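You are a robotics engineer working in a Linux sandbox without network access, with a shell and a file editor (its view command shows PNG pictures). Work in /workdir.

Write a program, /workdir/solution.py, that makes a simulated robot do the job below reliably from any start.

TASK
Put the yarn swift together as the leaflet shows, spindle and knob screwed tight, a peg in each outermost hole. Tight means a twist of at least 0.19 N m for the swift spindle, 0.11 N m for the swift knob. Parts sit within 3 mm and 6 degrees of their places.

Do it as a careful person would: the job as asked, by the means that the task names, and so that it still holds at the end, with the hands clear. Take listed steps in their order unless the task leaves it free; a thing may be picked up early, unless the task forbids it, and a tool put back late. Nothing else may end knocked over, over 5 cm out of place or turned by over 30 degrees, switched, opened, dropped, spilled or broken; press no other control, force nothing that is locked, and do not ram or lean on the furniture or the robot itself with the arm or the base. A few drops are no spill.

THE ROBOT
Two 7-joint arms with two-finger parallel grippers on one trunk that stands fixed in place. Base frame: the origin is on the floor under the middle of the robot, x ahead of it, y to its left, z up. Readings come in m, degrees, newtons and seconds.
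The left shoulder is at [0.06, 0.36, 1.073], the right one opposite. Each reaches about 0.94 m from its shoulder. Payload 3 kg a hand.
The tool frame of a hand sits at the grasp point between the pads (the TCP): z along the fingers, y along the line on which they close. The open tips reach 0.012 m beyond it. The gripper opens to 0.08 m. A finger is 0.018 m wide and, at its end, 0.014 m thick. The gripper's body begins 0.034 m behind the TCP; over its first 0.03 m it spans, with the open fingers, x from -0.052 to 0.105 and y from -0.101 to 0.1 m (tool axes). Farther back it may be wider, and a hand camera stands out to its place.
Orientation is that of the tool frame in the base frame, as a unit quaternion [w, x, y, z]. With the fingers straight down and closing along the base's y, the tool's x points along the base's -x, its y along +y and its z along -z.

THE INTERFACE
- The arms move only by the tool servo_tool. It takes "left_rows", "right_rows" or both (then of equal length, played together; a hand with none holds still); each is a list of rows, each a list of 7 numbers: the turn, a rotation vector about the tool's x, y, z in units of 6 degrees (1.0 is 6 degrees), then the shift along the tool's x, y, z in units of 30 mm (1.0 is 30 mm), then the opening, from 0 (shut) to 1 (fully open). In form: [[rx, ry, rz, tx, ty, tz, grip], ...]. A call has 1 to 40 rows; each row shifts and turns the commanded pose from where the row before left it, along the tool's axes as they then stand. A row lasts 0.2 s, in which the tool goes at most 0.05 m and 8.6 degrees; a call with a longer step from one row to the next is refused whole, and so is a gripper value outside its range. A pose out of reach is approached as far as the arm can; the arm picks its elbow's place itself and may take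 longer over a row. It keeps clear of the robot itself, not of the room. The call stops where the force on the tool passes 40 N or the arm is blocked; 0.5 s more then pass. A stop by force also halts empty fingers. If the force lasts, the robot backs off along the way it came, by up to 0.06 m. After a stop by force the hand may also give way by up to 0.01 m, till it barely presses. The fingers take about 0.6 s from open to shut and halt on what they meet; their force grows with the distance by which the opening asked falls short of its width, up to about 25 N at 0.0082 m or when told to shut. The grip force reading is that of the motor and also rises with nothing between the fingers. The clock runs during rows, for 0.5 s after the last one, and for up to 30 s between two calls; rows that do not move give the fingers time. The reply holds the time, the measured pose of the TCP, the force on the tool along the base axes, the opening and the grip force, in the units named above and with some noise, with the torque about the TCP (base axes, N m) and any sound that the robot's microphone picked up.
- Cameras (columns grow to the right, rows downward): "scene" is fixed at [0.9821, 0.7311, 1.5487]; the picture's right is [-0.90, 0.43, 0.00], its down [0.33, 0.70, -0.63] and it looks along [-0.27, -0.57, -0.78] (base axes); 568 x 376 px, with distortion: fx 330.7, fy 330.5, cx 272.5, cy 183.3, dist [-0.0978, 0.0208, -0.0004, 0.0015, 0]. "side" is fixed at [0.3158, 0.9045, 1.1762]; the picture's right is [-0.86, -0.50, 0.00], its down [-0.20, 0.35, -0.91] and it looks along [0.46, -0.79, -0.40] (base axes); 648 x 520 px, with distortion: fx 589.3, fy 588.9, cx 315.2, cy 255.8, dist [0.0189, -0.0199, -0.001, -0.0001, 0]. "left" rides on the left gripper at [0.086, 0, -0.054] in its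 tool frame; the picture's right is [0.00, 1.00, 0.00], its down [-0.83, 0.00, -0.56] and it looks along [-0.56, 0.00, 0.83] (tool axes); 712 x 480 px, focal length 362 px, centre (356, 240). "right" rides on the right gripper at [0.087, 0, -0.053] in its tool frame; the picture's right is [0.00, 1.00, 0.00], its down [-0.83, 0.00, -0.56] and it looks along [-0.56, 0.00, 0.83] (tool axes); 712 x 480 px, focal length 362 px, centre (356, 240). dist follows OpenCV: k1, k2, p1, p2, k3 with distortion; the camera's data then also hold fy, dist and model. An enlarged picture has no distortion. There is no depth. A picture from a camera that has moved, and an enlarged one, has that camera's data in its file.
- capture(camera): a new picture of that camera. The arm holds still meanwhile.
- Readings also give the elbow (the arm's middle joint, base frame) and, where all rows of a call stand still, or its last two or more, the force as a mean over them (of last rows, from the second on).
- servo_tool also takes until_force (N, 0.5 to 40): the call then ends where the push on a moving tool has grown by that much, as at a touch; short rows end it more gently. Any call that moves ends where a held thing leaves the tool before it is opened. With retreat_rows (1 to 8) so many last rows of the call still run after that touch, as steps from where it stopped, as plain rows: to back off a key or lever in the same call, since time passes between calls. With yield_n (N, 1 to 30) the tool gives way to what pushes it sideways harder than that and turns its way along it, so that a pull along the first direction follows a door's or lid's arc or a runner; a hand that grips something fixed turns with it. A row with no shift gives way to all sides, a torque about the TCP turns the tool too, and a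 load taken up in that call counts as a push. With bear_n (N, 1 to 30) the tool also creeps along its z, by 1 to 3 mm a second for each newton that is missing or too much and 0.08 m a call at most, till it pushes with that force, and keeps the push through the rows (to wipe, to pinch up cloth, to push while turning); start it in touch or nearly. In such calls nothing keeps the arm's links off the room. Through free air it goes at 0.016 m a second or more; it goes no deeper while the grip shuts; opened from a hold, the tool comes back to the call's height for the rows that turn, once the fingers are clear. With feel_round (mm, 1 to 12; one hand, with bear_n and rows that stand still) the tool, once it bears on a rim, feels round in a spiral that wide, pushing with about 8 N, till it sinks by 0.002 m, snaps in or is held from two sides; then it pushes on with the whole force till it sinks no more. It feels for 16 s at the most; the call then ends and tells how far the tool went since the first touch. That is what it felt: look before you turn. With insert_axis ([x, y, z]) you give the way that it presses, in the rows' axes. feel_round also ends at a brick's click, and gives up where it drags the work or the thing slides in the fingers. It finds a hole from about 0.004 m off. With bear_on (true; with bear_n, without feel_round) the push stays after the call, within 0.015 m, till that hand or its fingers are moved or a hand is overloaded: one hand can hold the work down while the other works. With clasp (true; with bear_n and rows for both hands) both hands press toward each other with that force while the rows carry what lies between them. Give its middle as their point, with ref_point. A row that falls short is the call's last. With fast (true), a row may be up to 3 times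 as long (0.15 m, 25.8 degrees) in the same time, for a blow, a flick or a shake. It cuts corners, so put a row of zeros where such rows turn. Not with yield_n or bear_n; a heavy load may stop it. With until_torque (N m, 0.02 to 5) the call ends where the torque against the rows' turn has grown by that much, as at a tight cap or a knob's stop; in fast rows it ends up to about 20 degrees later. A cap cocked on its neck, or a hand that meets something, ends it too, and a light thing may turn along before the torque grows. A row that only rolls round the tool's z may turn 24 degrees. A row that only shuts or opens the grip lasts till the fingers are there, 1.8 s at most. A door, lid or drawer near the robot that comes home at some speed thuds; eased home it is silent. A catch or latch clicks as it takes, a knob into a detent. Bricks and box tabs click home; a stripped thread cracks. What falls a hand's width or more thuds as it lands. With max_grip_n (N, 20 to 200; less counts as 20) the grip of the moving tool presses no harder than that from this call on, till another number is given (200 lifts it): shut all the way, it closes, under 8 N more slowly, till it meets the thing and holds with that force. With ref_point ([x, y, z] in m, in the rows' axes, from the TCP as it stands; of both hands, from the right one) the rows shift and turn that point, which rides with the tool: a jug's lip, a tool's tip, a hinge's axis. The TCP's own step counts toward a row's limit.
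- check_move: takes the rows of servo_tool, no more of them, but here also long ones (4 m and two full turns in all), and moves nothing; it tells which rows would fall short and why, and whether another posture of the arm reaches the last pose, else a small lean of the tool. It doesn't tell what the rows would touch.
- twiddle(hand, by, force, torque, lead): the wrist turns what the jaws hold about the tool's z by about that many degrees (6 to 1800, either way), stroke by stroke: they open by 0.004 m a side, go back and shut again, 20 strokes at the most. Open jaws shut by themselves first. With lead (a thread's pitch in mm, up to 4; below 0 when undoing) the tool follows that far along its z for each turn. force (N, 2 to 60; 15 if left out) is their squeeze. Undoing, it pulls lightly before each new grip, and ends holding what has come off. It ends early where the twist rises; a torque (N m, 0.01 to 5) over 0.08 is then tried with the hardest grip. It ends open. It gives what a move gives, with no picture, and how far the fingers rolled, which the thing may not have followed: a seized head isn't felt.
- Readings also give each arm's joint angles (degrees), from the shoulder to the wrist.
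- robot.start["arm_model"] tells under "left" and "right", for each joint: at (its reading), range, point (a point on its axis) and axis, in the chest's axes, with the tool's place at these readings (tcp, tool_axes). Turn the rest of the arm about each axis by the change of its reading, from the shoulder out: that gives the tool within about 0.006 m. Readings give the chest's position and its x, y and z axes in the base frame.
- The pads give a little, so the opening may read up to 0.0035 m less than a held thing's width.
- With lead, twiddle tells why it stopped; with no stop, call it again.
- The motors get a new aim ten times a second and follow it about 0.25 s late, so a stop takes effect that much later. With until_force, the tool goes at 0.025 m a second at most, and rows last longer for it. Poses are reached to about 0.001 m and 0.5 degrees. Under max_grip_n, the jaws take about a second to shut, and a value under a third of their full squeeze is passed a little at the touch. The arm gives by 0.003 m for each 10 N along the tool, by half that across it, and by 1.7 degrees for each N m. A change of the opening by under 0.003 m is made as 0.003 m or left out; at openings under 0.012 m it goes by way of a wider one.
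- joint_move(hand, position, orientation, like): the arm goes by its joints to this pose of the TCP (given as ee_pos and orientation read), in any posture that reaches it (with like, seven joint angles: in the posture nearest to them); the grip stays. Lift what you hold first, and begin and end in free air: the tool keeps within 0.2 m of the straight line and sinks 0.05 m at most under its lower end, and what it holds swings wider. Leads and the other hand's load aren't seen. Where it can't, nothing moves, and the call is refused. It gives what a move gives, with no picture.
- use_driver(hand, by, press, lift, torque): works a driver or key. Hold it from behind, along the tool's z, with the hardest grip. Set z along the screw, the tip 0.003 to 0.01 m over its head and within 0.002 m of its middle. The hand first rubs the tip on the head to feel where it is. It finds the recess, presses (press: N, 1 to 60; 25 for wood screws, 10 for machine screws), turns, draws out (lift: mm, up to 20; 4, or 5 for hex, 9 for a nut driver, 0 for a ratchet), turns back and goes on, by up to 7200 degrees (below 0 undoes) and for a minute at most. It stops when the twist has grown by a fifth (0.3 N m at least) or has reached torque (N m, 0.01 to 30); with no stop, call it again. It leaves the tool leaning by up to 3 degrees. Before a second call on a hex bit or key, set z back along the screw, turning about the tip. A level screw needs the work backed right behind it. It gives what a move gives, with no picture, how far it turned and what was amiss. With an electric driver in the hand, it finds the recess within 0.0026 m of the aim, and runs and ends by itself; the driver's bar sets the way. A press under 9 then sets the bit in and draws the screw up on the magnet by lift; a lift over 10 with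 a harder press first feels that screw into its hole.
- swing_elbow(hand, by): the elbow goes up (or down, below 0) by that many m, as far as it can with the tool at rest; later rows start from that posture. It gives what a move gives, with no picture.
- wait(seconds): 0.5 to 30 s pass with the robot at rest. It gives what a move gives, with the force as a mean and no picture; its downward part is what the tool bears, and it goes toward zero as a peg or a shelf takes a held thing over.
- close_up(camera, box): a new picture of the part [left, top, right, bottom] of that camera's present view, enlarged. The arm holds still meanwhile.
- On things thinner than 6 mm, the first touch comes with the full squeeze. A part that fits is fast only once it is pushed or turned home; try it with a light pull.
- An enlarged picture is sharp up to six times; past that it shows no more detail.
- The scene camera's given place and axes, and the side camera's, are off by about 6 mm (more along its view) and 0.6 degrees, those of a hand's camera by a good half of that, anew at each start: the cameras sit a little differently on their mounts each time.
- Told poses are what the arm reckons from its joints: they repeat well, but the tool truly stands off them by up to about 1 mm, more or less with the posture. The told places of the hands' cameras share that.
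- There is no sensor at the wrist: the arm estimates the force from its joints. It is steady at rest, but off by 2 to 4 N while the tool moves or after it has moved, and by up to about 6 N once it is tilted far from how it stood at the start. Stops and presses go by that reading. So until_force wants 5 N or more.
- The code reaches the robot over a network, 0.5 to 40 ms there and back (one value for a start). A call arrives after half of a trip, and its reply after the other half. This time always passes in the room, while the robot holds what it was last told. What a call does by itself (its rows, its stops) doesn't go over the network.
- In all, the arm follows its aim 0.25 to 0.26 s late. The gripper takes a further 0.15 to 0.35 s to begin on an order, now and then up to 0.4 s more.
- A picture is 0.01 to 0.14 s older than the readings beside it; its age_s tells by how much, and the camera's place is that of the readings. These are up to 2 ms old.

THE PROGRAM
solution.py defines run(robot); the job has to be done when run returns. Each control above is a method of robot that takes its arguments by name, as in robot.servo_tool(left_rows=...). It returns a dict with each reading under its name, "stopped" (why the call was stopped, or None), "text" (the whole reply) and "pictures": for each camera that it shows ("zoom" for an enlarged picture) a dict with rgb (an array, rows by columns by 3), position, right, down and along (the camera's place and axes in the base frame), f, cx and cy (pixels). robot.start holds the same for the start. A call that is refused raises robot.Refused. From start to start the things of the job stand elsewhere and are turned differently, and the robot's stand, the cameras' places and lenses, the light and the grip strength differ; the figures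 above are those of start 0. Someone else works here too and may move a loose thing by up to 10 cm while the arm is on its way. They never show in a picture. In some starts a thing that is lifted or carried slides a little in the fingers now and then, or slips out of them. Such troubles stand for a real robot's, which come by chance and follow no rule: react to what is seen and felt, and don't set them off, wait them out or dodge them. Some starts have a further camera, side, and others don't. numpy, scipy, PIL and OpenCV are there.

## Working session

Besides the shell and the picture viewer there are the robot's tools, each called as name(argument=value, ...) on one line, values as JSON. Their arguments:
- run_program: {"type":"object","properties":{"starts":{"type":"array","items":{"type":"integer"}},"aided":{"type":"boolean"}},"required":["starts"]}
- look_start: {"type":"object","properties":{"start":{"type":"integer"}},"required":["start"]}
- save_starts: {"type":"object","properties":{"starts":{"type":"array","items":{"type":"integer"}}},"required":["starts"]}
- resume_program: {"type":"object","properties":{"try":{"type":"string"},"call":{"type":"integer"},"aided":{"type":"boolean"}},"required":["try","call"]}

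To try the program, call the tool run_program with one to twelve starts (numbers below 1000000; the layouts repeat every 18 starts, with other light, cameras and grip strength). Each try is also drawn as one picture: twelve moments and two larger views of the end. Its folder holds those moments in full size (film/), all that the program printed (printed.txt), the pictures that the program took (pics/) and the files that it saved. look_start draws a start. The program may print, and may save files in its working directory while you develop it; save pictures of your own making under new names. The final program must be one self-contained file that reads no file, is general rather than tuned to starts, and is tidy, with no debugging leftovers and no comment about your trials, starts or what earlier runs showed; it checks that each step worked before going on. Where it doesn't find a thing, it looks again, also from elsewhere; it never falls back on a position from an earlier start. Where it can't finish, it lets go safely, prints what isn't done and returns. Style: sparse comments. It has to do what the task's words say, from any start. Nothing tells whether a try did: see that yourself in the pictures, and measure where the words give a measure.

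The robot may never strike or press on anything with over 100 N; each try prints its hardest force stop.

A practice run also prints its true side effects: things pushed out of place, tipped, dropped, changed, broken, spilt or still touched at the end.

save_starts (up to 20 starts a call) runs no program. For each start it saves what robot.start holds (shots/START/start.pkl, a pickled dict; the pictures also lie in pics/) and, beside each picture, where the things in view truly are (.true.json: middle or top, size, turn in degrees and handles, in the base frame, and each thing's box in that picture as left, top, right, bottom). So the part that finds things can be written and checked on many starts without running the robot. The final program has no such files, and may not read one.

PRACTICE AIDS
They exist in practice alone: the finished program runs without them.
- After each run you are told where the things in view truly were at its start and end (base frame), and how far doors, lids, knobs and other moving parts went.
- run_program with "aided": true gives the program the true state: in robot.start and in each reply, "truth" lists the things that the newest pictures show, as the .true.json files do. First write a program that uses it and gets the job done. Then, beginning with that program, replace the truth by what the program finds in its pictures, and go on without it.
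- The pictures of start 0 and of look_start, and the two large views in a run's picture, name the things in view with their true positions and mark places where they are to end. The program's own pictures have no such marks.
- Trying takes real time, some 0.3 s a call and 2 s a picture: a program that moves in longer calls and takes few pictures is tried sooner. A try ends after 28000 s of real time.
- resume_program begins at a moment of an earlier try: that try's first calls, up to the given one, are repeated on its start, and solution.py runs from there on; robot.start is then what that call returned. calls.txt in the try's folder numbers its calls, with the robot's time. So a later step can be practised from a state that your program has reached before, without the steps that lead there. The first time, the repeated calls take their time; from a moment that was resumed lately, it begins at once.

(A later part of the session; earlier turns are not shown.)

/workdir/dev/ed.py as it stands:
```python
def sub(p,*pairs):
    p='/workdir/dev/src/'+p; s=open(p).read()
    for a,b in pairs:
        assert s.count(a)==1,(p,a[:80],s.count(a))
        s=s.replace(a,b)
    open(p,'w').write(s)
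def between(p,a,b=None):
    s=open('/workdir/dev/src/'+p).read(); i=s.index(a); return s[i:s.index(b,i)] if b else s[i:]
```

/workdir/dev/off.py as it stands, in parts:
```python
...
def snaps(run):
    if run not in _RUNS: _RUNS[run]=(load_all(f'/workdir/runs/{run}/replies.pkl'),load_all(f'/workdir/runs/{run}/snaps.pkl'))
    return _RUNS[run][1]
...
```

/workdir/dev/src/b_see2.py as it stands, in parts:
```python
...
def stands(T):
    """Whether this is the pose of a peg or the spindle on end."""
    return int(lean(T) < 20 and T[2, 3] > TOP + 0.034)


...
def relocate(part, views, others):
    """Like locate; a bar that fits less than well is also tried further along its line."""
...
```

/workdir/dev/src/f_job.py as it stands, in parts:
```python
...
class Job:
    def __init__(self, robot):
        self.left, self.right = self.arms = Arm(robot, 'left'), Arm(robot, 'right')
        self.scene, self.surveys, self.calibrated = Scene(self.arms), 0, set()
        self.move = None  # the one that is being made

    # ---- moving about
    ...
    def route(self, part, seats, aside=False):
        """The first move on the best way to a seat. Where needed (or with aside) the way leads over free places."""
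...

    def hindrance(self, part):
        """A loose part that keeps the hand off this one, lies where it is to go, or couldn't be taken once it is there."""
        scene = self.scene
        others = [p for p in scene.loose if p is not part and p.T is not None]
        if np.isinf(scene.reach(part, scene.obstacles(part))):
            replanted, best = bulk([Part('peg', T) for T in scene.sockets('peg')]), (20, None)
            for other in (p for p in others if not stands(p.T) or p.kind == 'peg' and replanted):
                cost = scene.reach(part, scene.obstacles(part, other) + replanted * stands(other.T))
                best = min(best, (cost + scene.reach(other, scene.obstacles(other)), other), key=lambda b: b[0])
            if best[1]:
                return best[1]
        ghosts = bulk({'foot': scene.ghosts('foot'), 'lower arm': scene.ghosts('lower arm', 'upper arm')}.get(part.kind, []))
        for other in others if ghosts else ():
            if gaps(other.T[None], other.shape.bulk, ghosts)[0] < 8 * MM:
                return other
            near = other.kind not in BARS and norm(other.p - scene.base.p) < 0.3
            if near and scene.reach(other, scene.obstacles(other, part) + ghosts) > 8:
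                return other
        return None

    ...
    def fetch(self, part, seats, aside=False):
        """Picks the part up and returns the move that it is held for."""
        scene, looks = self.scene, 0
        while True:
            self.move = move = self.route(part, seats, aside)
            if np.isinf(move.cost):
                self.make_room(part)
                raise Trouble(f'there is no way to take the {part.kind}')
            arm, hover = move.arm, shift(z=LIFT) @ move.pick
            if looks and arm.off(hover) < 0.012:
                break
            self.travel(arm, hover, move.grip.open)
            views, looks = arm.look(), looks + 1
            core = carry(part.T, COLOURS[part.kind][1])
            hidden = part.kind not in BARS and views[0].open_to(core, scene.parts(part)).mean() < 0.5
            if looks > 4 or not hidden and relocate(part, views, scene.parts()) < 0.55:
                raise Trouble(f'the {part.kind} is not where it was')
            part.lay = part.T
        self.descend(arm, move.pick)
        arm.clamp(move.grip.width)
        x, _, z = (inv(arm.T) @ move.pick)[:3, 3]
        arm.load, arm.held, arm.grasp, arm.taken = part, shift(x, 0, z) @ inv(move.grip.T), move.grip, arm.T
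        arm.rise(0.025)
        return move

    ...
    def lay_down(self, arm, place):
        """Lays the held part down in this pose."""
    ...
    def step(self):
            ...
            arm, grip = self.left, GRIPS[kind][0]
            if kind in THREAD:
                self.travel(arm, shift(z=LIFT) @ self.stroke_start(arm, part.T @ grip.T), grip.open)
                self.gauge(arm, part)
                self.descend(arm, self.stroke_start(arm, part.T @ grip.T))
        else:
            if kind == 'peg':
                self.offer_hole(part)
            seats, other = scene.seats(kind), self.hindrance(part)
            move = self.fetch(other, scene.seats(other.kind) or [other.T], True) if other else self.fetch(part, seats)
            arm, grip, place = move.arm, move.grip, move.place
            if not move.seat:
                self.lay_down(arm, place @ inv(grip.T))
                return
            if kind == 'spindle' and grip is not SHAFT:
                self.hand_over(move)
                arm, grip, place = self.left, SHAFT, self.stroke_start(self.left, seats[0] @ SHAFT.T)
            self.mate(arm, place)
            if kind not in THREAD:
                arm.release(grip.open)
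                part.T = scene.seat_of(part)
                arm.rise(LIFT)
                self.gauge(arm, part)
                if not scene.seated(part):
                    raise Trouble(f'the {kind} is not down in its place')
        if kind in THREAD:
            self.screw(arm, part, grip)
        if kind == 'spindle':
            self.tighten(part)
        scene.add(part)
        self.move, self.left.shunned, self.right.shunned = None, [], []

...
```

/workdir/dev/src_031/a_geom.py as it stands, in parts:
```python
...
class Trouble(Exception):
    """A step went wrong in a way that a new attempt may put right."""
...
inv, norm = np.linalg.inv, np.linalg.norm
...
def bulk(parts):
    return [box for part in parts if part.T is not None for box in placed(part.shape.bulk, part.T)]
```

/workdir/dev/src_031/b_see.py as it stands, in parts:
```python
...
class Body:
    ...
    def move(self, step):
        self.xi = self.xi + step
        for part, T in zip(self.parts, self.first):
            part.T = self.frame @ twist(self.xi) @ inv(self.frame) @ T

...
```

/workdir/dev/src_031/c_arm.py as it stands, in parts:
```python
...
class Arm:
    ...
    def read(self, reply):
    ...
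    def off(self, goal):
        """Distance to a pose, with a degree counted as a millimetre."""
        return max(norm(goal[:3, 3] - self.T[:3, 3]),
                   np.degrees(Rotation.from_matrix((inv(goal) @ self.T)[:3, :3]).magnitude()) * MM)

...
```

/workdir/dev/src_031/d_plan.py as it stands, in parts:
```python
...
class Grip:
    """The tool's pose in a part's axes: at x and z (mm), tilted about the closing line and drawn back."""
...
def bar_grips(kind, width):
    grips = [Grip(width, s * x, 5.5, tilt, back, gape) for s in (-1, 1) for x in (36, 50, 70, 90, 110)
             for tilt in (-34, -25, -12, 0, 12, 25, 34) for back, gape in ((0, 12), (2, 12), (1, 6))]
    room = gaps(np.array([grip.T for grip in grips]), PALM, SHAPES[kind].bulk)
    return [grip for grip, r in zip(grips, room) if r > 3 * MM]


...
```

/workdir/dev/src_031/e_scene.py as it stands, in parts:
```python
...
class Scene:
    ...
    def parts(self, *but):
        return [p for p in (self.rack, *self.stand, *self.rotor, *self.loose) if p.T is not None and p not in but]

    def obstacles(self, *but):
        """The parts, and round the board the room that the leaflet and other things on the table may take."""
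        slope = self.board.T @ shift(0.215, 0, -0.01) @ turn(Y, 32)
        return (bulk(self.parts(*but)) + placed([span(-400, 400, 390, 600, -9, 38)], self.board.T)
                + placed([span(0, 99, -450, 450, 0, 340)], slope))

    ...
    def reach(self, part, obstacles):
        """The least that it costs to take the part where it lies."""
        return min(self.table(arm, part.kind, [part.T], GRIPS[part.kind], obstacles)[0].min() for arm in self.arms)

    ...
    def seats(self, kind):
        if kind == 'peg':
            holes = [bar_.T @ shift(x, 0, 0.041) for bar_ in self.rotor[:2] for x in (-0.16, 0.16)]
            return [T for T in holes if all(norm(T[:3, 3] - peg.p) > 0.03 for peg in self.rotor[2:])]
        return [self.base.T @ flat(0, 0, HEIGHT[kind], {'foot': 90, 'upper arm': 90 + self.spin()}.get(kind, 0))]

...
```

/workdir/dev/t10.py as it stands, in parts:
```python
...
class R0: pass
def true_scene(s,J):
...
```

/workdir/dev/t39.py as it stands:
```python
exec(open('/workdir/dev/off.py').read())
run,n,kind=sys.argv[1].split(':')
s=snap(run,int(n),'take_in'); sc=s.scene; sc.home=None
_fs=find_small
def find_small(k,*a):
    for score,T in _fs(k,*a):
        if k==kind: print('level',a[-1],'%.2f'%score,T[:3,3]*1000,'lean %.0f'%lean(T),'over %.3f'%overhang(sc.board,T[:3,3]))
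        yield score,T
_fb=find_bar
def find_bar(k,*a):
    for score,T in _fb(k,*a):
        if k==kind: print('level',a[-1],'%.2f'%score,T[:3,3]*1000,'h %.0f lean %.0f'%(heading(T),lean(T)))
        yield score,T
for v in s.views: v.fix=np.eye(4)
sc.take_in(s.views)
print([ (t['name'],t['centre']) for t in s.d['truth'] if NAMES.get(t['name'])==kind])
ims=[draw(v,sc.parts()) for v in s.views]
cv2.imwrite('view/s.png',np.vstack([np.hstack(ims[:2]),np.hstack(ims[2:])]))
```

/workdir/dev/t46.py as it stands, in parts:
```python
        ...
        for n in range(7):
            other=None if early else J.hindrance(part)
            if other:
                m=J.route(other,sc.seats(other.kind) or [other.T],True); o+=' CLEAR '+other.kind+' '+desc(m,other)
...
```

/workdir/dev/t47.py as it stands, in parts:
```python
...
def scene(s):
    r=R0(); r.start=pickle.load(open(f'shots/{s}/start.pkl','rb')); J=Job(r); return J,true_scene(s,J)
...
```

```bash
cd /workdir; cat > /tmp/e.py <<'EOF'
exec(open('/workdir/dev/ed.py').read())
sub('f_job.py',
(between('f_job.py',"        if np.isinf(scene.reach(part, scene.obstacles(part))):\n            replanted","        ghosts = bulk({'foot'"),
"""        if np.isinf(self.route(part, seats).cost):
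            best, sockets = (np.inf, None), scene.sockets('peg')
            for other in (p for p in others if not stands(p.T) or p.kind == 'peg' and sockets):
                cost, was = scene.reach(other, scene.obstacles(other)), other.T
                other.T = sockets[0] if stands(was) else None
                best = min(best, (cost + self.route(part, seats).cost, other), key=lambda b: b[0])
                other.T = was
            if best[1]:
                return best[1]
"""),
("def hindrance(self, part):","def hindrance(self, part, seats):"),
("            seats, other = scene.seats(kind), self.hindrance(part)\n","            seats = scene.seats(kind)\n            other = self.hindrance(part, seats)\n"),
)
sub('d_plan.py',("((0, 12), (2, 12), (1, 6))]","((0, 12), (2, 12), (1, 6), (11, 7))]"))
EOF
python3 /tmp/e.py; sed -i 's/J.hindrance(part)/J.hindrance(part,sc.seats(kind))/' dev/t46.py; grep -n "hindrance" dev/*.py | cut -c1-200; export OMP_NUM_THREADS=1; (timeout 570 python3 dev/t46.py foot 1 60 > /tmp/o1 2>&1 &  timeout 570 python3 dev/t46.py foot 2 60 > /tmp/o2 2>&1; wait); cat /tmp/o1 /tmp/o2 | grep -c '^ok'; cat /tmp/o1 /tmp/o2 | grep -E 'RAKE|BAD|Error|c[2-9][0-9]\.|-0.1[01]' | cut -c1-330
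```

```text
dev/t10.py:36:        other=J.hindrance(part); m=J.route(other,sc.seats(other.kind),True) if other else J.route(part,seats); p=other or part
dev/t46.py:33:            other=None if early else J.hindrance(part,sc.seats(kind))
dev/wrap.py:59:for _n in ('route', 'gauge', 'hindrance', 'twist_on'): _trace(Job, _n)
116
ok  0 [ 0.821 -0.114  0.74 ] gap3: CLEAR peg R c10.0 x0 t0 r0 ASIDE[ 0.64 -0.16] | R c19.5 x-50 t0 r-3 ASIDE[0.65 0.07] | L c3.0 x50 t0 r-90>0 20s
ok  4 [ 0.798 -0.087  0.74 ] gap29: | L c23.8 x-111 t-34 r-3 ASIDE[ 0.59 -0.08] | L c3.6 x50 t12 r-180>-180 3s
ok  14 [ 0.799 -0.087  0.74 ] gap34: | L c25.3 x-116 t-34 r0 ASIDE[0.66 0.33] | L c3.0 x50 t0 r90>0 3s
ok  1 [ 0.795 -0.097  0.74 ] gap11: CLEAR ring L c10.5 x-0 t0 r-0 ASIDE[0.65 0.07] | L c31.1 x-110 t-25 r-7 ASIDE[ 0.64 -0.08] | R c15.4 x71 t34 r180>180 4s
BAD 2 [ 0.829 -0.103  0.74 ] gap12: CLEAR ring L c10.0 x-0 t0 r-0 ASIDE[0.6  0.27] reach inf !neither hand can get to the work 24s
ok  13 [ 0.687 -0.103  0.74 ] gap11: | L c10.6 x50 t0 r-175>0 1s
ok  3 [ 0.797 -0.063  0.74 ] gap19: CLEAR ring L c10.5 x-0 t0 r0 ASIDE[0.65 0.07] | L c24.0 x-111 t-34 r-1 ASIDE[ 0.59 -0.08] | L c3.6 x50 t12 r-180>-180 5s
ok  5 [ 0.794 -0.056  0.74 ] gap41: CLEAR ring L c10.5 x-0 t0 r0 ASIDE[0.65 0.07] | L c23.0 x-111 t-34 r-1 ASIDE[ 0.69 -0.03] | L c3.5 x50 t12 r-180>-180 4s
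ok  6 [ 0.72  -0.113  0.74 ] gap6: | L c11.6 x70 t0 r-179>-180 1s
ok  4 [ 0.803 -0.107  0.74 ] gap15: CLEAR peg R c10.0 x0 t0 r-0 ASIDE[ 0.64 -0.16] | R c22.4 x-50 t0 r0 ASIDE[ 0.77 -0.02] | L c5.3 x70 t12 r-135>-180 16s
BAD 12 [0.913 0.026 0.74 ] gap36: reach inf !neither hand can get to the work 15s
ok  8 [ 0.651 -0.105  0.74 ] gap13: CLEAR ring L c10.5 x-0 t0 r0 ASIDE[0.6  0.07] | L c4.0 x70 t0 r-182>-180 3s
ok  7 [ 0.778 -0.101  0.74 ] gap4: | L c15.7 x-110 t-12 r-8 ASIDE[0.66 0.33] | L c3.0 x50 t0 r-90>-0 3s
ok  2 [ 0.775 -0.115  0.74 ] gap3: CLEAR peg R c10.0 x0 t0 r0 ASIDE[ 0.64 -0.16] CLEAR ring L c10.0 x-0 t0 r-0 ASIDE[0.6  0.27] | R c21.5 x-70 t0 r2 ASIDE[ 0.68 -0.08] | L c4.2 x70 t0 r-180>-180 15s
ok  15 [0.799 0.003 0.74 ] gap40: CLEAR peg R c10.0 x0 t0 r0 ASIDE[ 0.64 -0.11] | L c3.2 x50 t0 r-178>0 15s
ok  16 [ 0.744 -0.067  0.74 ] gap22: CLEAR ring L c9.4 x-0 t0 r0 ASIDE[0.6  0.32] | L c25.0 x-115 t-25 r-4 ASIDE[ 0.69 -0.03] | L c3.5 x50 t12 r-180>-180 6s
ok  2 [ 0.819 -0.107  0.74 ] gap3: CLEAR peg R c10.0 x0 t0 r0 ASIDE[ 0.64 -0.16] CLEAR ring L c10.0 x-0 t0 r-0 ASIDE[0.6  0.27] | R c28.9 x-50 t0 r5 ASIDE[ 0.75 -0.08] | L c11.2 x52 t12 r-180>-180 14s
ok  15 [ 0.832 -0.036  0.74 ] gap11: CLEAR peg R c10.0 x0 t0 r0 ASIDE[ 0.64 -0.11] | L c4.4 x50 t12 r-185>-180 15s
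ok  7 [ 0.774 -0.109  0.74 ] gap8: CLEAR peg R c10.0 x0 t0 r0 ASIDE[ 0.64 -0.16] | L c13.3 x70 t0 r-182>-180 15s
ok  12 [0.842 0.041 0.74 ] gap47: reach inf SHOVE(0,[-0.03  0.04]) CLEAR ring L c10.5 x-0 t0 r0 ASIDE[0.6  0.07] reach inf RAKE l dir178 tilt30 z4 ->[0.812 0.042]h106 | L c12.8 x-36 t0 r-74>0 62s
ok  12 [0.849 0.043 0.74 ] gap54: reach inf SHOVE(0,[-0.03  0.04]) CLEAR ring L c10.5 x-0 t0 r0 ASIDE[0.6  0.07] reach inf RAKE l dir177 tilt30 z4 ->[0.829 0.044]h106 | L c10.7 x50 t25 r106>-180 56s
ok  0 [ 0.774 -0.113  0.74 ] gap8: CLEAR peg R c10.0 x0 t0 r0 ASIDE[ 0.64 -0.16] | R c19.1 x-36 t0 r1 ASIDE[0.65 0.08] | L c3.0 x50 t0 r-90>0 21s
ok  13 [ 0.711 -0.115  0.74 ] gap5: | L c11.0 x50 t0 r-181>0 1s
ok  7 [ 0.805 -0.09   0.74 ] gap21: | L c25.5 x-116 t-34 r-6 ASIDE[0.61 0.18] | L c3.0 x50 t0 r-90>-0 3s
ok  1 [ 0.802 -0.056  0.74 ] gap11: CLEAR ring L c10.5 x-0 t0 r-0 ASIDE[0.65 0.07] | L c39.4 x-116 t-34 r-3 ASIDE[ 0.64 -0.08] | R c15.4 x71 t34 r180>180 4s
ok  7 [ 0.755 -0.101  0.74 ] gap8: | R c10.2 x71 t25 r174>180 1s
ok  8 [ 0.735 -0.104  0.74 ] gap11: CLEAR ring L c10.5 x-0 t0 r0 ASIDE[0.6  0.07] | L c10.1 x70 t12 r-183>-180 2s
ok  3 [ 0.795 -0.065  0.74 ] gap23: CLEAR ring L c10.5 x-0 t0 r0 ASIDE[0.65 0.07] | L c27.2 x-116 t-34 r1 ASIDE[ 0.59 -0.08] | L c3.6 x50 t12 r-180>-180 5s
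ok  4 [ 0.736 -0.114  0.74 ] gap5: | L c21.8 x-90 t0 r-1 ASIDE[ 0.61 -0.08] | L c3.6 x50 t12 r-180>-180 3s
ok  14 [ 0.729 -0.111  0.74 ] gap9: | L c11.6 x70 t0 r-181>-180 1s
ok  15 [ 0.797 -0.023  0.74 ] gap27: | L c26.2 x116 t34 r-181 ASIDE[0.66 0.28] | L c3.0 x50 t0 r-90>0 3s
BAD 1 [ 0.8   -0.101  0.74 ] gap18: CLEAR peg R c10.1 x0 t0 r0 ASIDE[ 0.64 -0.16] CLEAR ring L c10.5 x-0 t0 r-0 ASIDE[0.65 0.07] CLEAR ring R c10.5 x-0 t0 r0 ASIDE[0.65 0.07] CLEAR ring R c10.5 x-0 t0 r0 ASIDE[0.65 0.07] CLEAR ring R c10.5 x-0 t0 r0 ASIDE[0.65 0.07] CLEAR ring R c10.5 x-0 t0 r0 ASIDE[0.65 0.07] CLEAR ring R c10.
ok  4 [ 0.825 -0.109  0.74 ] gap8: CLEAR peg R c10.0 x0 t0 r-0 ASIDE[ 0.64 -0.16] | R c22.5 x-50 t0 r3 ASIDE[ 0.77 -0.02] | L c5.3 x70 t12 r-135>-180 15s
ok  15 [ 0.829 -0.024  0.74 ] gap14: CLEAR peg R c10.0 x0 t0 r0 ASIDE[ 0.64 -0.11] | L c4.3 x50 t12 r-180>-180 15s
ok  2 [ 0.792 -0.092  0.74 ] gap27: CLEAR ring L c10.0 x-0 t0 r-0 ASIDE[0.6  0.27] | L c35.3 x111 t34 r-182 ASIDE[ 0.64 -0.08] | R c15.4 x71 t34 r180>180 4s
ok  16 [ 0.748 -0.073  0.74 ] gap17: CLEAR knob L c8.6 x-0 t0 r-75 ASIDE[0.6  0.32] CLEAR ring L c10.5 x-0 t0 r0 ASIDE[0.65 0.07] | L c20.4 x-110 t-25 r-9 ASIDE[ 0.7  -0.03] | L c3.5 x50 t12 r-180>-180 16s
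BAD 12 [ 0.879 -0.007  0.74 ] gap4: reach inf !neither hand can get to the work 15s
ok  3 [ 0.716 -0.112  0.74 ] gap6: CLEAR ring L c10.5 x-0 t0 r0 ASIDE[0.65 0.07] | L c11.6 x70 t0 r-178>-180 2s
```

```bash
cd /workdir; cat > /tmp/e.py <<'EOF'
exec(open('/workdir/dev/ed.py').read())
sub('f_job.py',
(between('f_job.py',"        others = [p for p in scene.loose if p is not part","        ghosts = bulk({'foot'"),
"""        others = [p for p in scene.loose if p is not part and p.T is not None and self.cleared.count(p) < 2]
        best, sockets = (self.route(part, seats).cost, None), scene.sockets('peg')
        for other in others if best[0] > 19 else ():
            cost, was = scene.reach(other, scene.obstacles(other)) + 6, other.T
            if cost < min(best[0], 25) and (not stands(was) or other.kind == 'peg' and sockets):
                other.T = sockets[0] if stands(was) else None
                best = min(best, (cost + self.route(part, seats).cost, other), key=lambda b: b[0])
                other.T = was
        if best[1]:
            return best[1]
"""),
("        self.move = None  # the one that is being made\n","        self.move, self.cleared = None, []  # the move that is being made, and the parts laid aside for this step\n"),
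("            if not move.seat:\n                self.lay_down(arm, place @ inv(grip.T))\n","            if not move.seat:\n                self.cleared.append(arm.load)\n                self.lay_down(arm, place @ inv(grip.T))\n                if len(self.cleared) > 5:\n                    raise Trouble(f'there is no good way to take the {kind}')\n"),
("        self.move, self.left.shunned, self.right.shunned = None, [], []","        self.move, self.cleared, self.left.shunned, self.right.shunned = None, [], [], []"),
)
sub('d_plan.py',("((0, 12), (2, 12), (1, 6), (11, 7))]","((0, 12), (2, 12), (1, 6))]\n    grips += [Grip(width, s * x, 5.5, 0, 11, 7) for s in (-1, 1) for x in (36, 50, 70)]  # by the top alone"))
EOF
python3 /tmp/e.py; sed -i 's/J.hindrance(part)/J.hindrance(part,seats)/' dev/t10.py; sed -i 's/^            if other:$/            if other:\n                J.cleared.append(other)/' dev/t46.py; sed -n 22,60p dev/t10.py; export OMP_NUM_THREADS=1; (timeout 570 python3 dev/t10.py 0 1 2 3 4 5 6 7 8 > /tmp/o1 2>&1 &  timeout 570 python3 dev/t10.py 9 10 11 12 13 14 15 16 17 > /tmp/o2 2>&1; wait); cat /tmp/o1 /tmp/o2 | cut -c1-600 | head -80
```

```text
                sc,T=find_small(p.kind,V,[q for q in tp if q.kind in BARS+('rack','peg')],board); T[:3,3]=p.p; POSES[s][p.kind]=T; print(s,p.kind,sc,lean(T),p.true['tilt'])
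    pickle.dump(POSES,open('/tmp/poses.pkl','wb'))
POSES=pickle.load(open('/tmp/poses.pkl','rb'))
def desc(m,part): return f"{m.arm.side[0].upper()} c{m.cost:.1f} x{m.grip.T[0,3]*1000:.0f} t{m.grip.tilt} r{m.arm.angles(m.pick)[0]:.0f}"+(f">{m.arm.angles(m.place)[0]:.0f}" if m.seat else f" ASIDE{m.place[:2,3].round(2)}")
for s in map(int,sys.argv[1:]):
    r=R0(); r.start=pickle.load(open(f'shots/{s}/start.pkl','rb')); J=Job(r); sc=true_scene(s,J); o=f'{s}: '; t0=time.time()
    for n in range(20):
        if not sc.loose: break
        kind=sc.loose[0].kind; part=min([p for p in sc.loose if p.kind==kind],key=lambda p:p.p[0])
        def tr(d,sl=STILL):
            global o; o+=f' SPIN{d}'; sc.displace(d,sl)
        J.shove=tr
        if kind=='peg': J.offer_hole(part)
        seats=sc.seats(kind)
        other=J.hindrance(part,seats); m=J.route(other,sc.seats(other.kind),True) if other else J.route(part,seats); p=other or part
        if np.isinf(m.cost): o+=f' | {p.kind} IMPOSSIBLE'; 
        else: o+=f' | {p.kind[:3]} {desc(m,p)}'+(f'{m.place[:2,3].round(2)}' if kind=='peg' else '')
        if np.isinf(m.cost) and other: other.T=None
        elif np.isinf(m.cost) or m.seat:
            part.T=m.place@inv(m.grip.T) if kind=='peg' else seats[0]; sc.add(part)
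        else: p.T=m.place@inv(m.grip.T)
    print(o,'%.0fs'%(time.time()-t0),flush=True)
0:  | foo R c15.2 x71 t34 r180>180 | spi R c4.3 x2 t102 r48>-90 | rin L c4.3 x-0 t0 r-0>0 | kno L c11.6 x-2 t-25 r0 ASIDE[ 0.6  -0.08] | low L c2.8 x36 t0 r0>-90 | upp L c3.6 x50 t0 r-0>0 | kno L c1.4 x-0 t0 r-0>60 | peg R c2.1 x0 t0 r0>0[0.76 0.01] | peg R c2.1 x0 t0 r0>70[0.6  0.17] SPIN-90 | peg R c2.2 x0 t0 r-0>0[0.76 0.01] SPIN-90 | peg R c3.2 x0 t-25 r0>0[0.76 0.01] 10s
1:  | rin L c10.5 x-0 t0 r-0 ASIDE[0.65 0.07] | foo R c15.2 x71 t34 r180>180 | spi R c4.1 x2 t102 r-39>-90 | rin L c4.3 x-0 t0 r0>0 | kno L c10.0 x-0 t-12 r-60 ASIDE[0.65 0.02] | low L c3.4 x36 t0 r-0>-90 | upp L c3.6 x50 t0 r0>0 | kno L c1.4 x-0 t0 r0>60 | peg R c2.1 x0 t0 r0>0[0.76 0.01] | peg R c2.1 x0 t0 r0>70[0.6  0.17] SPIN-90 | peg R c2.2 x0 t0 r0>0[0.76 0.01] SPIN-90 | peg R c3.2 x0 t-25 r0>0[0.76 0.01] 11s
Traceback (most recent call last):
  File "/workdir/dev/t10.py", line 36, in <module>
    other=J.hindrance(part,seats); m=J.route(other,sc.seats(other.kind),True) if other else J.route(part,seats); p=other or part
                                     ~~~~~~~^^^^^^^^^^^^^^^^^^^^^^^^^^^^^^^^^
  File "/workdir/dev/src/f_job.py", line 107, in route
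    [self.seat_table(arm, part, seats) for arm in self.arms]]
     ~~~~~~~~~~~~~~~^^^^^^^^^^^^^^^^^^
  File "/workdir/dev/src/f_job.py", line 88, in seat_table
    cost, poses = scene.table(arm, 'peg hole' if part.kind == 'peg' else part.kind, seats, grips, obstacles)
                  ~~~~~~~~~~~^^^^^^^^^^^^^^^^^^^^^^^^^^^^^^^^^^^^^^^^^^^^^^^^^^^^^^^^^^^^^^^^^^^^^^^^^^^^^^^
  File "/workdir/dev/src/e_scene.py", line 49, in table
    poses = np.array([alike(kind, T) for T in places])[:, None] @ np.array([grip.T for grip in grips])[:, None]
            ~~~~~~~~~~~~~~~~~~~~~~~~~~~~~~~~~~~~~~~~~~~~~~~~~~~~^~~~~~~~~~~~~~~~~~~~~~~~~~~~~~~~~~~~~~~~~~~~~~~
ValueError: matmul: Input operand 1 has a mismatch in its core dimension 0, with gufunc signature (n?,k),(k,m?)->(n?,m?) (size 4 is different from 1)
9:  | foo R c15.2 x71 t34 r180>180 | spi R c18.8 x8 t102 r71 ASIDE[0.59 0.07] | spi R c4.0 x2 t102 r-0>-90 | rin L c4.4 x-0 t0 r0>0 | low L c4.3 x50 t0 r-177>-90 | upp L c3.6 x50 t0 r0>0 | kno L c1.4 x-0 t0 r0>60 | peg R c2.1 x0 t0 r0>0[0.76 0.01] | peg R c2.1 x0 t0 r0>70[0.6  0.17] SPIN-90 | peg R c2.2 x0 t0 r-0>0[0.76 0.01] SPIN-90 | peg R c3.2 x0 t-25 r-0>0[0.76 0.01] 11s
10:  | rin L c10.5 x-0 t0 r0 ASIDE[0.65 0.07] | foo L c3.5 x50 t12 r-183>-180 | spi R c5.1 x2 t112 r27>-90 | rin L c4.3 x-0 t0 r0>-0 | low L c2.8 x36 t0 r-2>-90 | upp L c3.6 x50 t0 r0>0 | kno L c1.4 x-0 t0 r-0>60 | peg R c2.1 x0 t0 r0>0[0.76 0.01] | peg R c2.1 x0 t0 r0>70[0.6  0.17] SPIN-90 | peg R c2.2 x0 t0 r0>0[0.76 0.01] SPIN-90 | peg R c3.2 x0 t-25 r0>0[0.76 0.01] 9s
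11:  | foo R c15.5 x71 t34 r180>180 | spi L c24.0 x17 t90 r-46 ASIDE[ 0.62 -0.08] | spi R c4.0 x2 t102 r-0>-90 | rin L c4.3 x-0 t0 r0>0 | low L c2.8 x36 t0 r-0>-90 | upp L c3.6 x50 t0 r0>0 | kno L c1.4 x-0 t0 r0>60 | peg R c2.1 x0 t0 r0>0[0.76 0.01] | peg R c2.1 x0 t0 r0>70[0.6  0.17] SPIN-90 | peg R c2.2 x0 t0 r-0>0[0.76 0.01] SPIN-90 | peg R c3.2 x0 t-25 r0>0[0.76 0.01] 22s
12:  | foo L c22.6 x111 t25 r88 ASIDE[0.66 0.13] | foo L c3.0 x50 t0 r-90>0 | spi R c8.0 x-2 t-102 r32>90 | rin L c4.4 x-0 t0 r-60>0 | low L c2.8 x36 t0 r0>-90 | upp L c3.6 x50 t0 r-0>0 | kno L c1.4 x-0 t0 r0>60 | peg R c2.1 x0 t0 r0>0[0.76 0.01] | peg R c2.1 x0 t0 r0>70[0.6  0.17] SPIN-90 | peg R c2.1 x0 t0 r0>0[0.76 0.01] SPIN-90 | peg R c3.2 x0 t-25 r-0>0[0.76 0.01] 19s
13:  | foo R c15.2 x71 t34 r180>180 | spi R c4.1 x2 t102 r-44>-90 | rin L c4.4 x-0 t0 r-60>0 | low L c2.8 x36 t0 r1>-90 | upp L c3.6 x50 t0 r0>0 | kno L c3.7 x-0 t0 r45>60 | peg R c2.1 x0 t0 r0>0[0.76 0.01] | peg R c2.1 x0 t0 r0>70[0.6  0.17] SPIN-90 | peg R c2.2 x0 t0 r0>0[0.76 0.01] SPIN-90 | peg R c3.2 x0 t-25 r0>0[0.76 0.01] 8s
14:  | foo R c15.2 x71 t34 r180>180 | spi R c4.0 x2 t102 r13>-90 | rin L c4.2 x-0 t0 r0>0 | low L c2.8 x36 t0 r9>-90 | upp L c3.6 x50 t0 r-0>0 | kno L c1.4 x-0 t0 r0>60 | peg R c2.1 x0 t0 r0>0[0.76 0.01] | peg R c2.1 x0 t0 r0>70[0.6  0.17] SPIN-90 | peg R c2.2 x0 t0 r-0>0[0.76 0.01] SPIN-90 | peg R c3.2 x0 t-25 r0>0[0.76 0.01] 9s
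15:  | foo R c14.5 x71 t34 r180>180 | spi L c17.3 x8 t102 r-32 ASIDE[0.69 0.02] | spi R c4.0 x2 t102 r-0>-90 | rin L c4.3 x-0 t0 r0>0 | low L c3.4 x36 t0 r0>-90 | upp L c3.6 x50 t0 r0>0 | kno L c1.4 x-0 t0 r0>60 | peg R c2.3 x0 t0 r0>70[0.59 0.22] | peg R c2.3 x0 t-12 r0>0[0.76 0.06] SPIN-90 | peg R c2.3 x0 t-12 r0>0[0.76 0.06] SPIN-90 | peg R c3.3 x0 t-25 r15>0[0.76 0.06] 11s
16:  | rin L c9.4 x-0 t0 r0 ASIDE[0.6  0.32] | foo R c9.9 x70 t25 r172>180 | spi L c1.2 x0 t0 r-210>60 | rin L c3.7 x-0 t0 r0>0 | low L c5.2 x36 t0 r0>-90 | upp L c3.8 x50 t0 r-175>0 | kno L c1.4 x-0 t0 r0>60 | peg R c2.1 x0 t0 r0>0[0.76 0.01] | peg R c2.1 x0 t0 r0>70[0.6  0.17] SPIN-90 | peg R c2.1 x0 t0 r0>0[0.76 0.01] SPIN-90 | peg R c3.2 x0 t-25 r-0>0[0.76 0.01] 10s
17:  | foo L c4.8 x70 t12 r-190>-180 | spi R c4.1 x-2 t-102 r-71>90 | rin L c4.4 x-0 t0 r-75>0 | low L c2.8 x36 t0 r0>-90 | upp L c3.6 x50 t0 r-0>0 | kno L c1.4 x-0 t0 r0>60 | peg R c2.1 x0 t0 r0>0[0.76 0.01] | peg R c2.1 x0 t0 r0>70[0.6  0.17] SPIN-90 | peg R c2.2 x0 t0 r0>0[0.76 0.01] SPIN-90 | peg R c3.2 x0 t-25 r0>0[0.76 0.01] 8s
```

```bash
cd /workdir; sed -n 1,20p dev/t10.py; export OMP_NUM_THREADS=1; python3 - <<'EOF'
import sys; sys.argv=sys.argv[:1]
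exec(open('/workdir/dev/t10.py').read())
r=R0(); r.start=pickle.load(open(f'shots/2/start.pkl','rb')); J=Job(r); sc=true_scene(2,J)
for p in sc.loose: print(p.kind,p.p)
EOF
```

```text
exec(open('/workdir/dev/off.py').read())
import time
class R0: pass
def true_scene(s,J):
    sc=J.scene; tp=true_parts(s); sc.home=[p for p in tp if p.kind=='base'][0].p[:2]
    for p in tp:
        t=getattr(p,'true',None)
        if p.kind in('board','rack','base'): getattr(sc,p.kind).T=p.T
        else:
            q=[q for q in sc.loose if q.kind==p.kind and q.T is None][0]; q.T=p.T
            if p.kind in('spindle','ring') and t['tilt']>5: q.T=POSES[s][p.kind]
    return sc
if not os.path.exists('/tmp/poses.pkl'):
    __name__='x'; exec(open('/workdir/dev/t6.py').read()); POSES={}
    for s in range(18):
        _,V=views_of(str(s)); tp=true_parts(s); board,rack=[p for p in tp if p.kind in('board','rack')]; POSES[s]={}
        for v in V:
            anchor(v,[board,rack],[]); P=carry(board.T,np.random.uniform(-1,1,(900,3))*[0.19,0.36,0]); P=P[v.open_to(P,[])]
            if len(P): v.arm.white=np.median(v.sample(v.rgb,v.project(P)[0][None])[0],0); v.tint('red')
        for p in tp:
foot [ 0.755 -0.077  0.74 ]
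spindle [ 0.711 -0.019  0.74 ]
ring [0.652 0.151 0.739]
lower arm [0.755 0.418 0.738]
upper arm [0.755 0.493 0.738]
knob [ 0.591 -0.07   0.74 ]
peg [ 0.695 -0.162  0.774]
peg [ 0.755 -0.162  0.774]
peg [ 0.815 -0.162  0.774]
peg [ 0.875 -0.162  0.774]
```

```bash
cd /workdir; export OMP_NUM_THREADS=1; sed 's/^        seats=sc.seats(kind)$/        seats=sc.seats(kind); print(o[-200:],kind,len(seats))/' dev/t10.py > /tmp/t10b.py; python3 /tmp/t10b.py 2 2>&1 | cut -c1-260 | tail -22
```

```text
2:  foot 1
Traceback (most recent call last):
  File "/tmp/t10b.py", line 36, in <module>
    other=J.hindrance(part,seats); m=J.route(other,sc.seats(other.kind),True) if other else J.route(part,seats); p=other or part
                                     ~~~~~~~^^^^^^^^^^^^^^^^^^^^^^^^^^^^^^^^^
  File "/workdir/dev/src/f_job.py", line 107, in route
    [self.seat_table(arm, part, seats) for arm in self.arms]]
     ~~~~~~~~~~~~~~~^^^^^^^^^^^^^^^^^^
  File "/workdir/dev/src/f_job.py", line 88, in seat_table
    cost, poses = scene.table(arm, 'peg hole' if part.kind == 'peg' else part.kind, seats, grips, obstacles)
                  ~~~~~~~~~~~^^^^^^^^^^^^^^^^^^^^^^^^^^^^^^^^^^^^^^^^^^^^^^^^^^^^^^^^^^^^^^^^^^^^^^^^^^^^^^^
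  File "/workdir/dev/src/e_scene.py", line 49, in table
    poses = np.array([alike(kind, T) for T in places])[:, None] @ np.array([grip.T for grip in grips])[:, None]
            ~~~~~~~~~~~~~~~~~~~~~~~~~~~~~~~~~~~~~~~~~~~~~~~~~~~~^~~~~~~~~~~~~~~~~~~~~~~~~~~~~~~~~~~~~~~~~~~~~~~
ValueError: matmul: Input operand 1 has a mismatch in its core dimension 0, with gufunc signature (n?,k),(k,m?)->(n?,m?) (size 4 is different from 1)
```

```bash
cd /workdir; sed -i 's/J.route(other,sc.seats(other.kind),True)/J.route(other,sc.seats(other.kind) or [other.T],True)/' dev/t10.py; export OMP_NUM_THREADS=1; (timeout 570 python3 dev/t10.py 2 3 4 5 > /tmp/o1 2>&1 &  timeout 570 python3 dev/t10.py 6 7 8 > /tmp/o2 2>&1; wait); cat /tmp/o1 /tmp/o2 | cut -c1-330 | head -80
```

```text
2:  | peg R c10.0 x0 t0 r0 ASIDE[ 0.64 -0.16] | rin L c10.0 x-0 t0 r-0 ASIDE[0.6  0.27] | foo L c4.2 x70 t0 r-180>-180 | spi R c4.1 x2 t102 r-34>-90 | rin L c4.0 x-0 t0 r-0>0 | low L c2.8 x36 t0 r0>-90 | upp L c3.6 x50 t0 r-0>0 | kno L c1.4 x-0 t0 r-15>60 | peg L c2.0 x0 t0 r0>0[0.75 0.33] | peg R c2.1 x0 t0 r0>0[0.76 0.01] | pe
3:  | rin L c10.5 x-0 t0 r0 ASIDE[0.65 0.07] | foo R c15.2 x71 t34 r180>180 | spi R c4.8 x2 t102 r-2>-90 | rin L c4.3 x-0 t0 r0>0 | low L c2.8 x36 t0 r0>-90 | upp L c3.6 x50 t0 r-0>0 | kno L c1.4 x-0 t0 r0>60 | peg R c2.1 x0 t0 r0>0[0.76 0.01] | peg R c2.1 x0 t0 r0>70[0.6  0.17] SPIN-90 | peg R c2.2 x0 t0 r-0>0[0.76 0.01] SPIN-9
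4:  | foo R c15.2 x71 t34 r180>180 | spi R c4.1 x2 t102 r65>-90 | rin L c4.3 x-0 t0 r30>-0 | low L c2.8 x36 t0 r-0>-90 | upp L c3.9 x50 t0 r-173>0 | kno L c2.7 x-0 t0 r45>60 | peg R c2.1 x0 t0 r0>0[0.76 0.01] | peg R c2.1 x0 t0 r-0>70[0.6  0.17] SPIN-90 | peg R c2.2 x0 t0 r-0>0[0.76 0.01] SPIN-90 | peg R c3.2 x0 t-25 r0>0[0.76 0
5:  | rin L c10.5 x-0 t0 r0 ASIDE[0.65 0.07] | foo R c15.2 x71 t34 r180>180 | spi R c4.0 x-2 t-102 r14>90 | rin L c4.3 x-0 t0 r-0>-0 | low L c2.8 x36 t0 r0>-90 | upp L c3.6 x50 t0 r0>0 | kno L c1.4 x-0 t0 r0>60 | peg R c2.1 x0 t0 r0>0[0.76 0.01] | peg R c2.1 x0 t0 r-0>70[0.6  0.17] SPIN-90 | peg R c2.2 x0 t0 r-0>0[0.76 0.01] SPI
6:  | foo R c15.2 x71 t34 r180>180 | spi R c5.0 x-2 t-80 r-82>90 | rin L c5.8 x-1 t-45 r-180>-120 | low L c2.8 x36 t0 r0>-90 | upp L c3.6 x50 t0 r-0>0 | kno L c1.4 x-0 t0 r-0>60 | peg R c2.1 x0 t0 r0>0[0.76 0.01] | peg R c2.1 x0 t0 r0>70[0.6  0.17] SPIN-90 | peg R c2.2 x0 t0 r-0>0[0.76 0.01] SPIN-90 | peg R c3.2 x0 t-25 r0>0[0.7
7:  | foo L c3.5 x50 t12 r-188>-180 | spi R c4.8 x2 t112 r96>-90 | rin L c5.3 x-0 t-25 r-178>-90 | low L c2.8 x36 t0 r-0>-90 | upp L c3.6 x50 t0 r0>0 | kno R c10.9 x0 t12 r180 ASIDE[0.66 0.02] | kno L c1.4 x-0 t0 r-0>60 | peg R c2.1 x0 t0 r0>0[0.76 0.01] | peg R c2.1 x0 t0 r0>70[0.6  0.17] SPIN-90 | peg R c2.2 x0 t0 r-0>0[0.76 0
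8:  | rin L c10.5 x-0 t0 r0 ASIDE[0.6  0.07] | foo L c5.1 x70 t0 r-185>-180 | spi R c5.2 x2 t102 r-14>-90 | rin L c4.3 x-0 t0 r0>0 | low L c2.8 x36 t0 r-0>-90 | upp L c6.7 x50 t-12 r-5>0 | kno L c1.4 x-0 t0 r-0>60 | peg R c2.1 x0 t0 r0>0[0.76 0.01] | peg R c2.1 x0 t0 r0>70[0.6  0.17] SPIN-90 | peg R c2.2 x0 t0 r-0>0[0.76 0.01] S
```

```bash
cd /workdir; export OMP_NUM_THREADS=1; (timeout 570 python3 dev/t46.py foot 1 60 > /tmp/o1 2>&1 &  timeout 570 python3 dev/t46.py foot 2 60 > /tmp/o2 2>&1; wait); cat /tmp/o1 /tmp/o2 | wc -l;  cat /tmp/o1 /tmp/o2 | grep -c '^ok'; cat /tmp/o1 /tmp/o2 | grep -c 'CLEAR peg'; cat /tmp/o1 /tmp/o2 | grep -E 'RAKE|BAD|Error|c[2-9][0-9]\.' | cut -c1-330
```

```text
120
115
43
BAD 2 [ 0.829 -0.103  0.74 ] gap12: CLEAR ring L c10.0 x-0 t0 r-0 ASIDE[0.6  0.27] reach inf !neither hand can get to the work 19s
ok  4 [ 0.803 -0.107  0.74 ] gap15: CLEAR peg R c10.0 x0 t0 r-0 ASIDE[ 0.64 -0.16] | R c22.4 x-50 t0 r0 ASIDE[ 0.77 -0.02] | L c5.3 x70 t12 r-135>-180 22s
BAD 12 [0.913 0.026 0.74 ] gap36: reach inf !neither hand can get to the work 12s
ok  2 [ 0.775 -0.115  0.74 ] gap3: CLEAR peg R c10.0 x0 t0 r0 ASIDE[ 0.64 -0.16] CLEAR ring L c10.0 x-0 t0 r-0 ASIDE[0.6  0.27] | R c21.5 x-70 t0 r2 ASIDE[ 0.68 -0.08] | L c4.2 x70 t0 r-180>-180 28s
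ok  16 [ 0.744 -0.067  0.74 ] gap22: CLEAR knob L c8.6 x-0 t0 r-75 ASIDE[0.6  0.32] CLEAR ring L c10.5 x-0 t0 r0 ASIDE[0.65 0.07] | L c24.3 x-111 t-34 r-4 ASIDE[ 0.69 -0.03] | L c3.5 x50 t12 r-180>-180 27s
BAD 2 [ 0.819 -0.107  0.74 ] gap3: CLEAR ring L c10.0 x-0 t0 r-0 ASIDE[0.6  0.27] reach inf !neither hand can get to the work 21s
ok  12 [0.842 0.041 0.74 ] gap47: reach inf SHOVE(0,[-0.03  0.04]) CLEAR ring L c10.5 x-0 t0 r0 ASIDE[0.6  0.07] reach inf RAKE l dir178 tilt30 z4 ->[0.812 0.042]h106 | L c12.8 x-36 t0 r-74>0 47s
ok  12 [0.849 0.043 0.74 ] gap54: reach inf SHOVE(0,[-0.03  0.04]) CLEAR ring L c10.5 x-0 t0 r0 ASIDE[0.6  0.07] reach inf RAKE l dir177 tilt30 z4 ->[0.829 0.044]h106 | L c10.7 x50 t25 r106>-180 44s
BAD 1 [ 0.8   -0.101  0.74 ] gap18: CLEAR peg R c10.1 x0 t0 r0 ASIDE[ 0.64 -0.16] CLEAR ring L c10.5 x-0 t0 r-0 ASIDE[0.65 0.07] CLEAR ring R c10.5 x-0 t0 r0 ASIDE[0.65 0.07] CLEAR knob R c10.0 x-0 t-12 r60 ASIDE[0.6  0.02] CLEAR knob R c9.6 x-0 t0 r0 ASIDE[ 0.6  -0.03] CLEAR peg R c10.1 x0 t0 r0 ASIDE[ 0.82 -0.16] | R c18.0 x-3
ok  4 [ 0.825 -0.109  0.74 ] gap8: CLEAR peg R c10.0 x0 t0 r-0 ASIDE[ 0.64 -0.16] | R c22.5 x-50 t0 r3 ASIDE[ 0.77 -0.02] | L c5.3 x70 t12 r-135>-180 21s
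ok  16 [ 0.748 -0.073  0.74 ] gap17: CLEAR knob L c8.6 x-0 t0 r-75 ASIDE[0.6  0.32] CLEAR ring L c10.5 x-0 t0 r0 ASIDE[0.65 0.07] | L c20.4 x-110 t-25 r-9 ASIDE[ 0.7  -0.03] | L c3.5 x50 t12 r-180>-180 28s
BAD 12 [ 0.879 -0.007  0.74 ] gap4: reach inf !neither hand can get to the work 12s
```

```bash
cd /workdir; cat > /tmp/e.py <<'EOF'
exec(open('/workdir/dev/ed.py').read())
sub('f_job.py',
("""            if looks > 4 or not hidden and relocate(part, views, scene.parts()) < 0.55:
""","""            lost = not hidden and relocate(part, views, scene.parts()) < 0.55
            if lost or looks > 4 or norm(part.p - part.lay[:3, 3]) > 0.025:
"""))
EOF
python3 /tmp/e.py; for r in 030_start37 030_start40 030_start36; do echo $r; grep -nE '^(>> survey|!!|## drop|== find .*none)' runs/$r/trace.txt | cut -c1-150 | tail -14; done
```

```text
030_start37
1664:== find base[765.  160.5 740. ] h68.0 l0.0 spin174.9 none  ->   cpu13.3
1666:!! step: the peg was not found
1668:>> survey [1029 t1655.8] 
1693:== find base[765.2 160.6 740. ] h68.0 l0.0 err[ 0.2 -0.4  0. ] spin174.9 none  ->   cpu11.0
1695:!! step: the peg was not found
1697:>> survey [1047 t1696.9] 
1722:== find base[765.  160.5 740. ] h68.0 l0.0 err[-0.  -0.5  0. ] spin174.9 none  ->   cpu13.1
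1724:!! step: the peg was not found
1726:>> survey [1065 t1735.7] 
1751:== find base[764.9 160.9 740. ] h68.0 l0.0 spin174.9 none  ->   cpu13.5
1753:!! step: the peg was not found
1755:>> survey [1083 t1776.7] 
1780:== find base[765.  160.5 740. ] h68.0 l0.0 spin174.9 none  ->   cpu12.6
1782:!! step: the peg was not found
030_start40
1189:== find base[760.4 173.6 740. ] h69.1 l0.0 err[-0.6  0.6 -0. ] spin-96.3 none  ->   cpu14.7
1191:!! step: the peg was not found
1193:>> survey [778 t1271.8] 
1218:== find base[760.3 174.  740. ] h69.1 l0.0 spin-96.1 none  ->   cpu16.9
1219:== find base[760.3 174.  740. ] h69.1 l0.0 spin-96.1 none  ->   cpu16.6
1221:!! step: the peg was not found
1223:>> survey [796 t1327.5] 
1248:== find base[760.3 173.6 740. ] h69.1 l0.0 spin-96.2 none  ->   cpu15.3
1249:== find base[760.3 173.6 740. ] h69.1 l0.0 spin-96.2 none  ->   cpu15.3
1251:!! step: the peg was not found
1253:>> survey [814 t1382.9] 
1278:== find base[760.3 173.9 740. ] h69.1 l0.0 spin-96.3 none  ->   cpu13.9
1279:== find base[760.3 173.9 740. ] h69.1 l0.0 spin-96.3 none  ->   cpu13.2
1281:!! step: the peg was not found
030_start36
663:== find base[763.2 163.6 740. ] h75.3 l0.0 spin0.0 none  ->   cpu33.1
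671:!! step: the lower arm was not found
673:>> survey [420 t735.5] 
698:== find base[763.3 163.1 740. ] h75.3 l0.0 spin0.0 none  ->   cpu30.4
706:!! step: the lower arm was not found
708:>> survey [438 t791.2] 
733:== find base[763.3 163.2 740. ] h75.3 l0.0 err[1.3 1.2 0. ] spin0.0 none  ->   cpu30.8
741:!! step: the lower arm was not found
743:>> survey [456 t847.2] 
768:== find base[763.3 163.3 740. ] h75.3 l0.0 err[ 1.3  1.3 -0. ] spin0.0 none  ->   cpu28.0
776:!! step: the lower arm was not found
778:>> survey [474 t902.9] 
803:== find base[763.3 163.6 740. ] h75.3 l0.0 spin0.0 none  ->   cpu30.7
811:!! step: the lower arm was not found
```

```bash
cd /workdir; export OMP_NUM_THREADS=1; python3 - <<'EOF'
exec(open('/workdir/dev/off.py').read())
for r in ('030_start37','030_start40','030_start36'):
    print(r,[d['n'] for d in snaps(r) if d['name']=='take_in'])
EOF
```

```text
030_start37 [18, 48, 94, 431, 460, 714, 801, 830, 945, 993, 1011, 1029, 1047, 1065, 1083, 1101]
030_start40 [18, 72, 294, 379, 407, 644, 713, 742, 760, 778, 796, 814, 832]
030_start36 [18, 47, 119, 327, 384, 402, 420, 438, 456, 474, 492]
```

```bash
cd /workdir; export OMP_NUM_THREADS=1; (python3 dev/t39.py 030_start37:993:peg > /tmp/o1 2>&1; cp view/s.png view/s37.png; python3 dev/t39.py 030_start40:760:peg > /tmp/o2 2>&1; cp view/s.png view/s40.png); sort -k3 -r /tmp/o1 | head -8; echo; sort -k3 -r /tmp/o2 | head -24
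```

```text
[('yarn peg', [0.836, 0.308, 0.835]), ('yarn peg', [0.749, -0.169, 0.774]), ('yarn peg', [0.907, 0.092, 0.834]), ('yarn peg', [0.692, 0.018, 0.835])]
level 0 0.95 [ 748.943 -170.108  773.432] lean 12 over 0.000
level 0 0.16 [ 757.907 -192.483  737.134] lean 92 over 0.000
level 0 0.11 [ 773.027 -191.07   737.693] lean 88 over 0.000
level 0 0.10 [ 780.275 -211.433  736.97 ] lean 88 over 0.008
level 0 0.05 [ 733.213 -190.07   738.299] lean 93 over 0.000
level 0 0.02 [ 765.01  -211.593  737.293] lean 86 over 0.008
level 0 0.00 [629.018 231.676 834.649] lean 8 over 0.000

[('yarn peg', [0.902, 0.098, 0.835]), ('yarn peg', [0.749, -0.163, 0.774]), ('yarn peg', [0.688, 0.029, 0.835]), ('yarn peg', [0.731, 0.058, 0.796])]
level 0 0.98 [ 748.279 -162.39   773.537] lean 9 over 0.000
level 0.036 0.74 [731.751  79.278 773.785] lean 123 over 0.000
level 0.072 0.62 [731.761  35.873 807.83 ] lean 49 over 0.000
level 0.072 0.61 [731.114  34.436 809.144] lean 51 over 0.000
level 0.072 0.60 [730.969  34.323 809.805] lean 52 over 0.000
level 0.054 0.60 [730.3   65.82 787.77] lean 50 over 0.000
level 0.036 0.55 [732.405  66.356 780.078] lean 49 over 0.000
level 0.054 0.54 [726.455  70.981 791.568] lean 51 over 0.000
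level 0.072 0.54 [723.888  34.36  807.012] lean 47 over 0.000
level 0.072 0.53 [723.852  34.323 807.118] lean 47 over 0.000
level 0.072 0.52 [741.918  41.342 809.528] lean 51 over 0.000
level 0.054 0.48 [728.772  69.701 788.202] lean 47 over 0.000
level 0.054 0.43 [718.662  64.149 787.93 ] lean 50 over 0.000
level 0.022 0.40 [771.924  81.109 757.774] lean 121 over 0.000
level 0.054 0.35 [709.672  37.874 790.004] lean 47 over 0.000
level 0 0.30 [764.863  95.273 737.297] lean 88 over 0.000
level 0 0.30 [764.863  95.273 737.297] lean 88 over 0.000
level 0.005 0.30 [723.534 -94.858 742.785] lean 92 over 0.000
level 0.012 0.29 [799.466  95.816 752.192] lean 65 over 0.000
level 0.012 0.28 [773.669  78.891 743.79 ] lean 102 over 0.000
level 0 0.28 [ 714.29  -143.157  737.936] lean 84 over 0.000
level 0.022 0.27 [725.96  -40.143 761.794] lean 86 over 0.000
level 0.005 0.26 [766.155  75.687 738.993] lean 84 over 0.000
```

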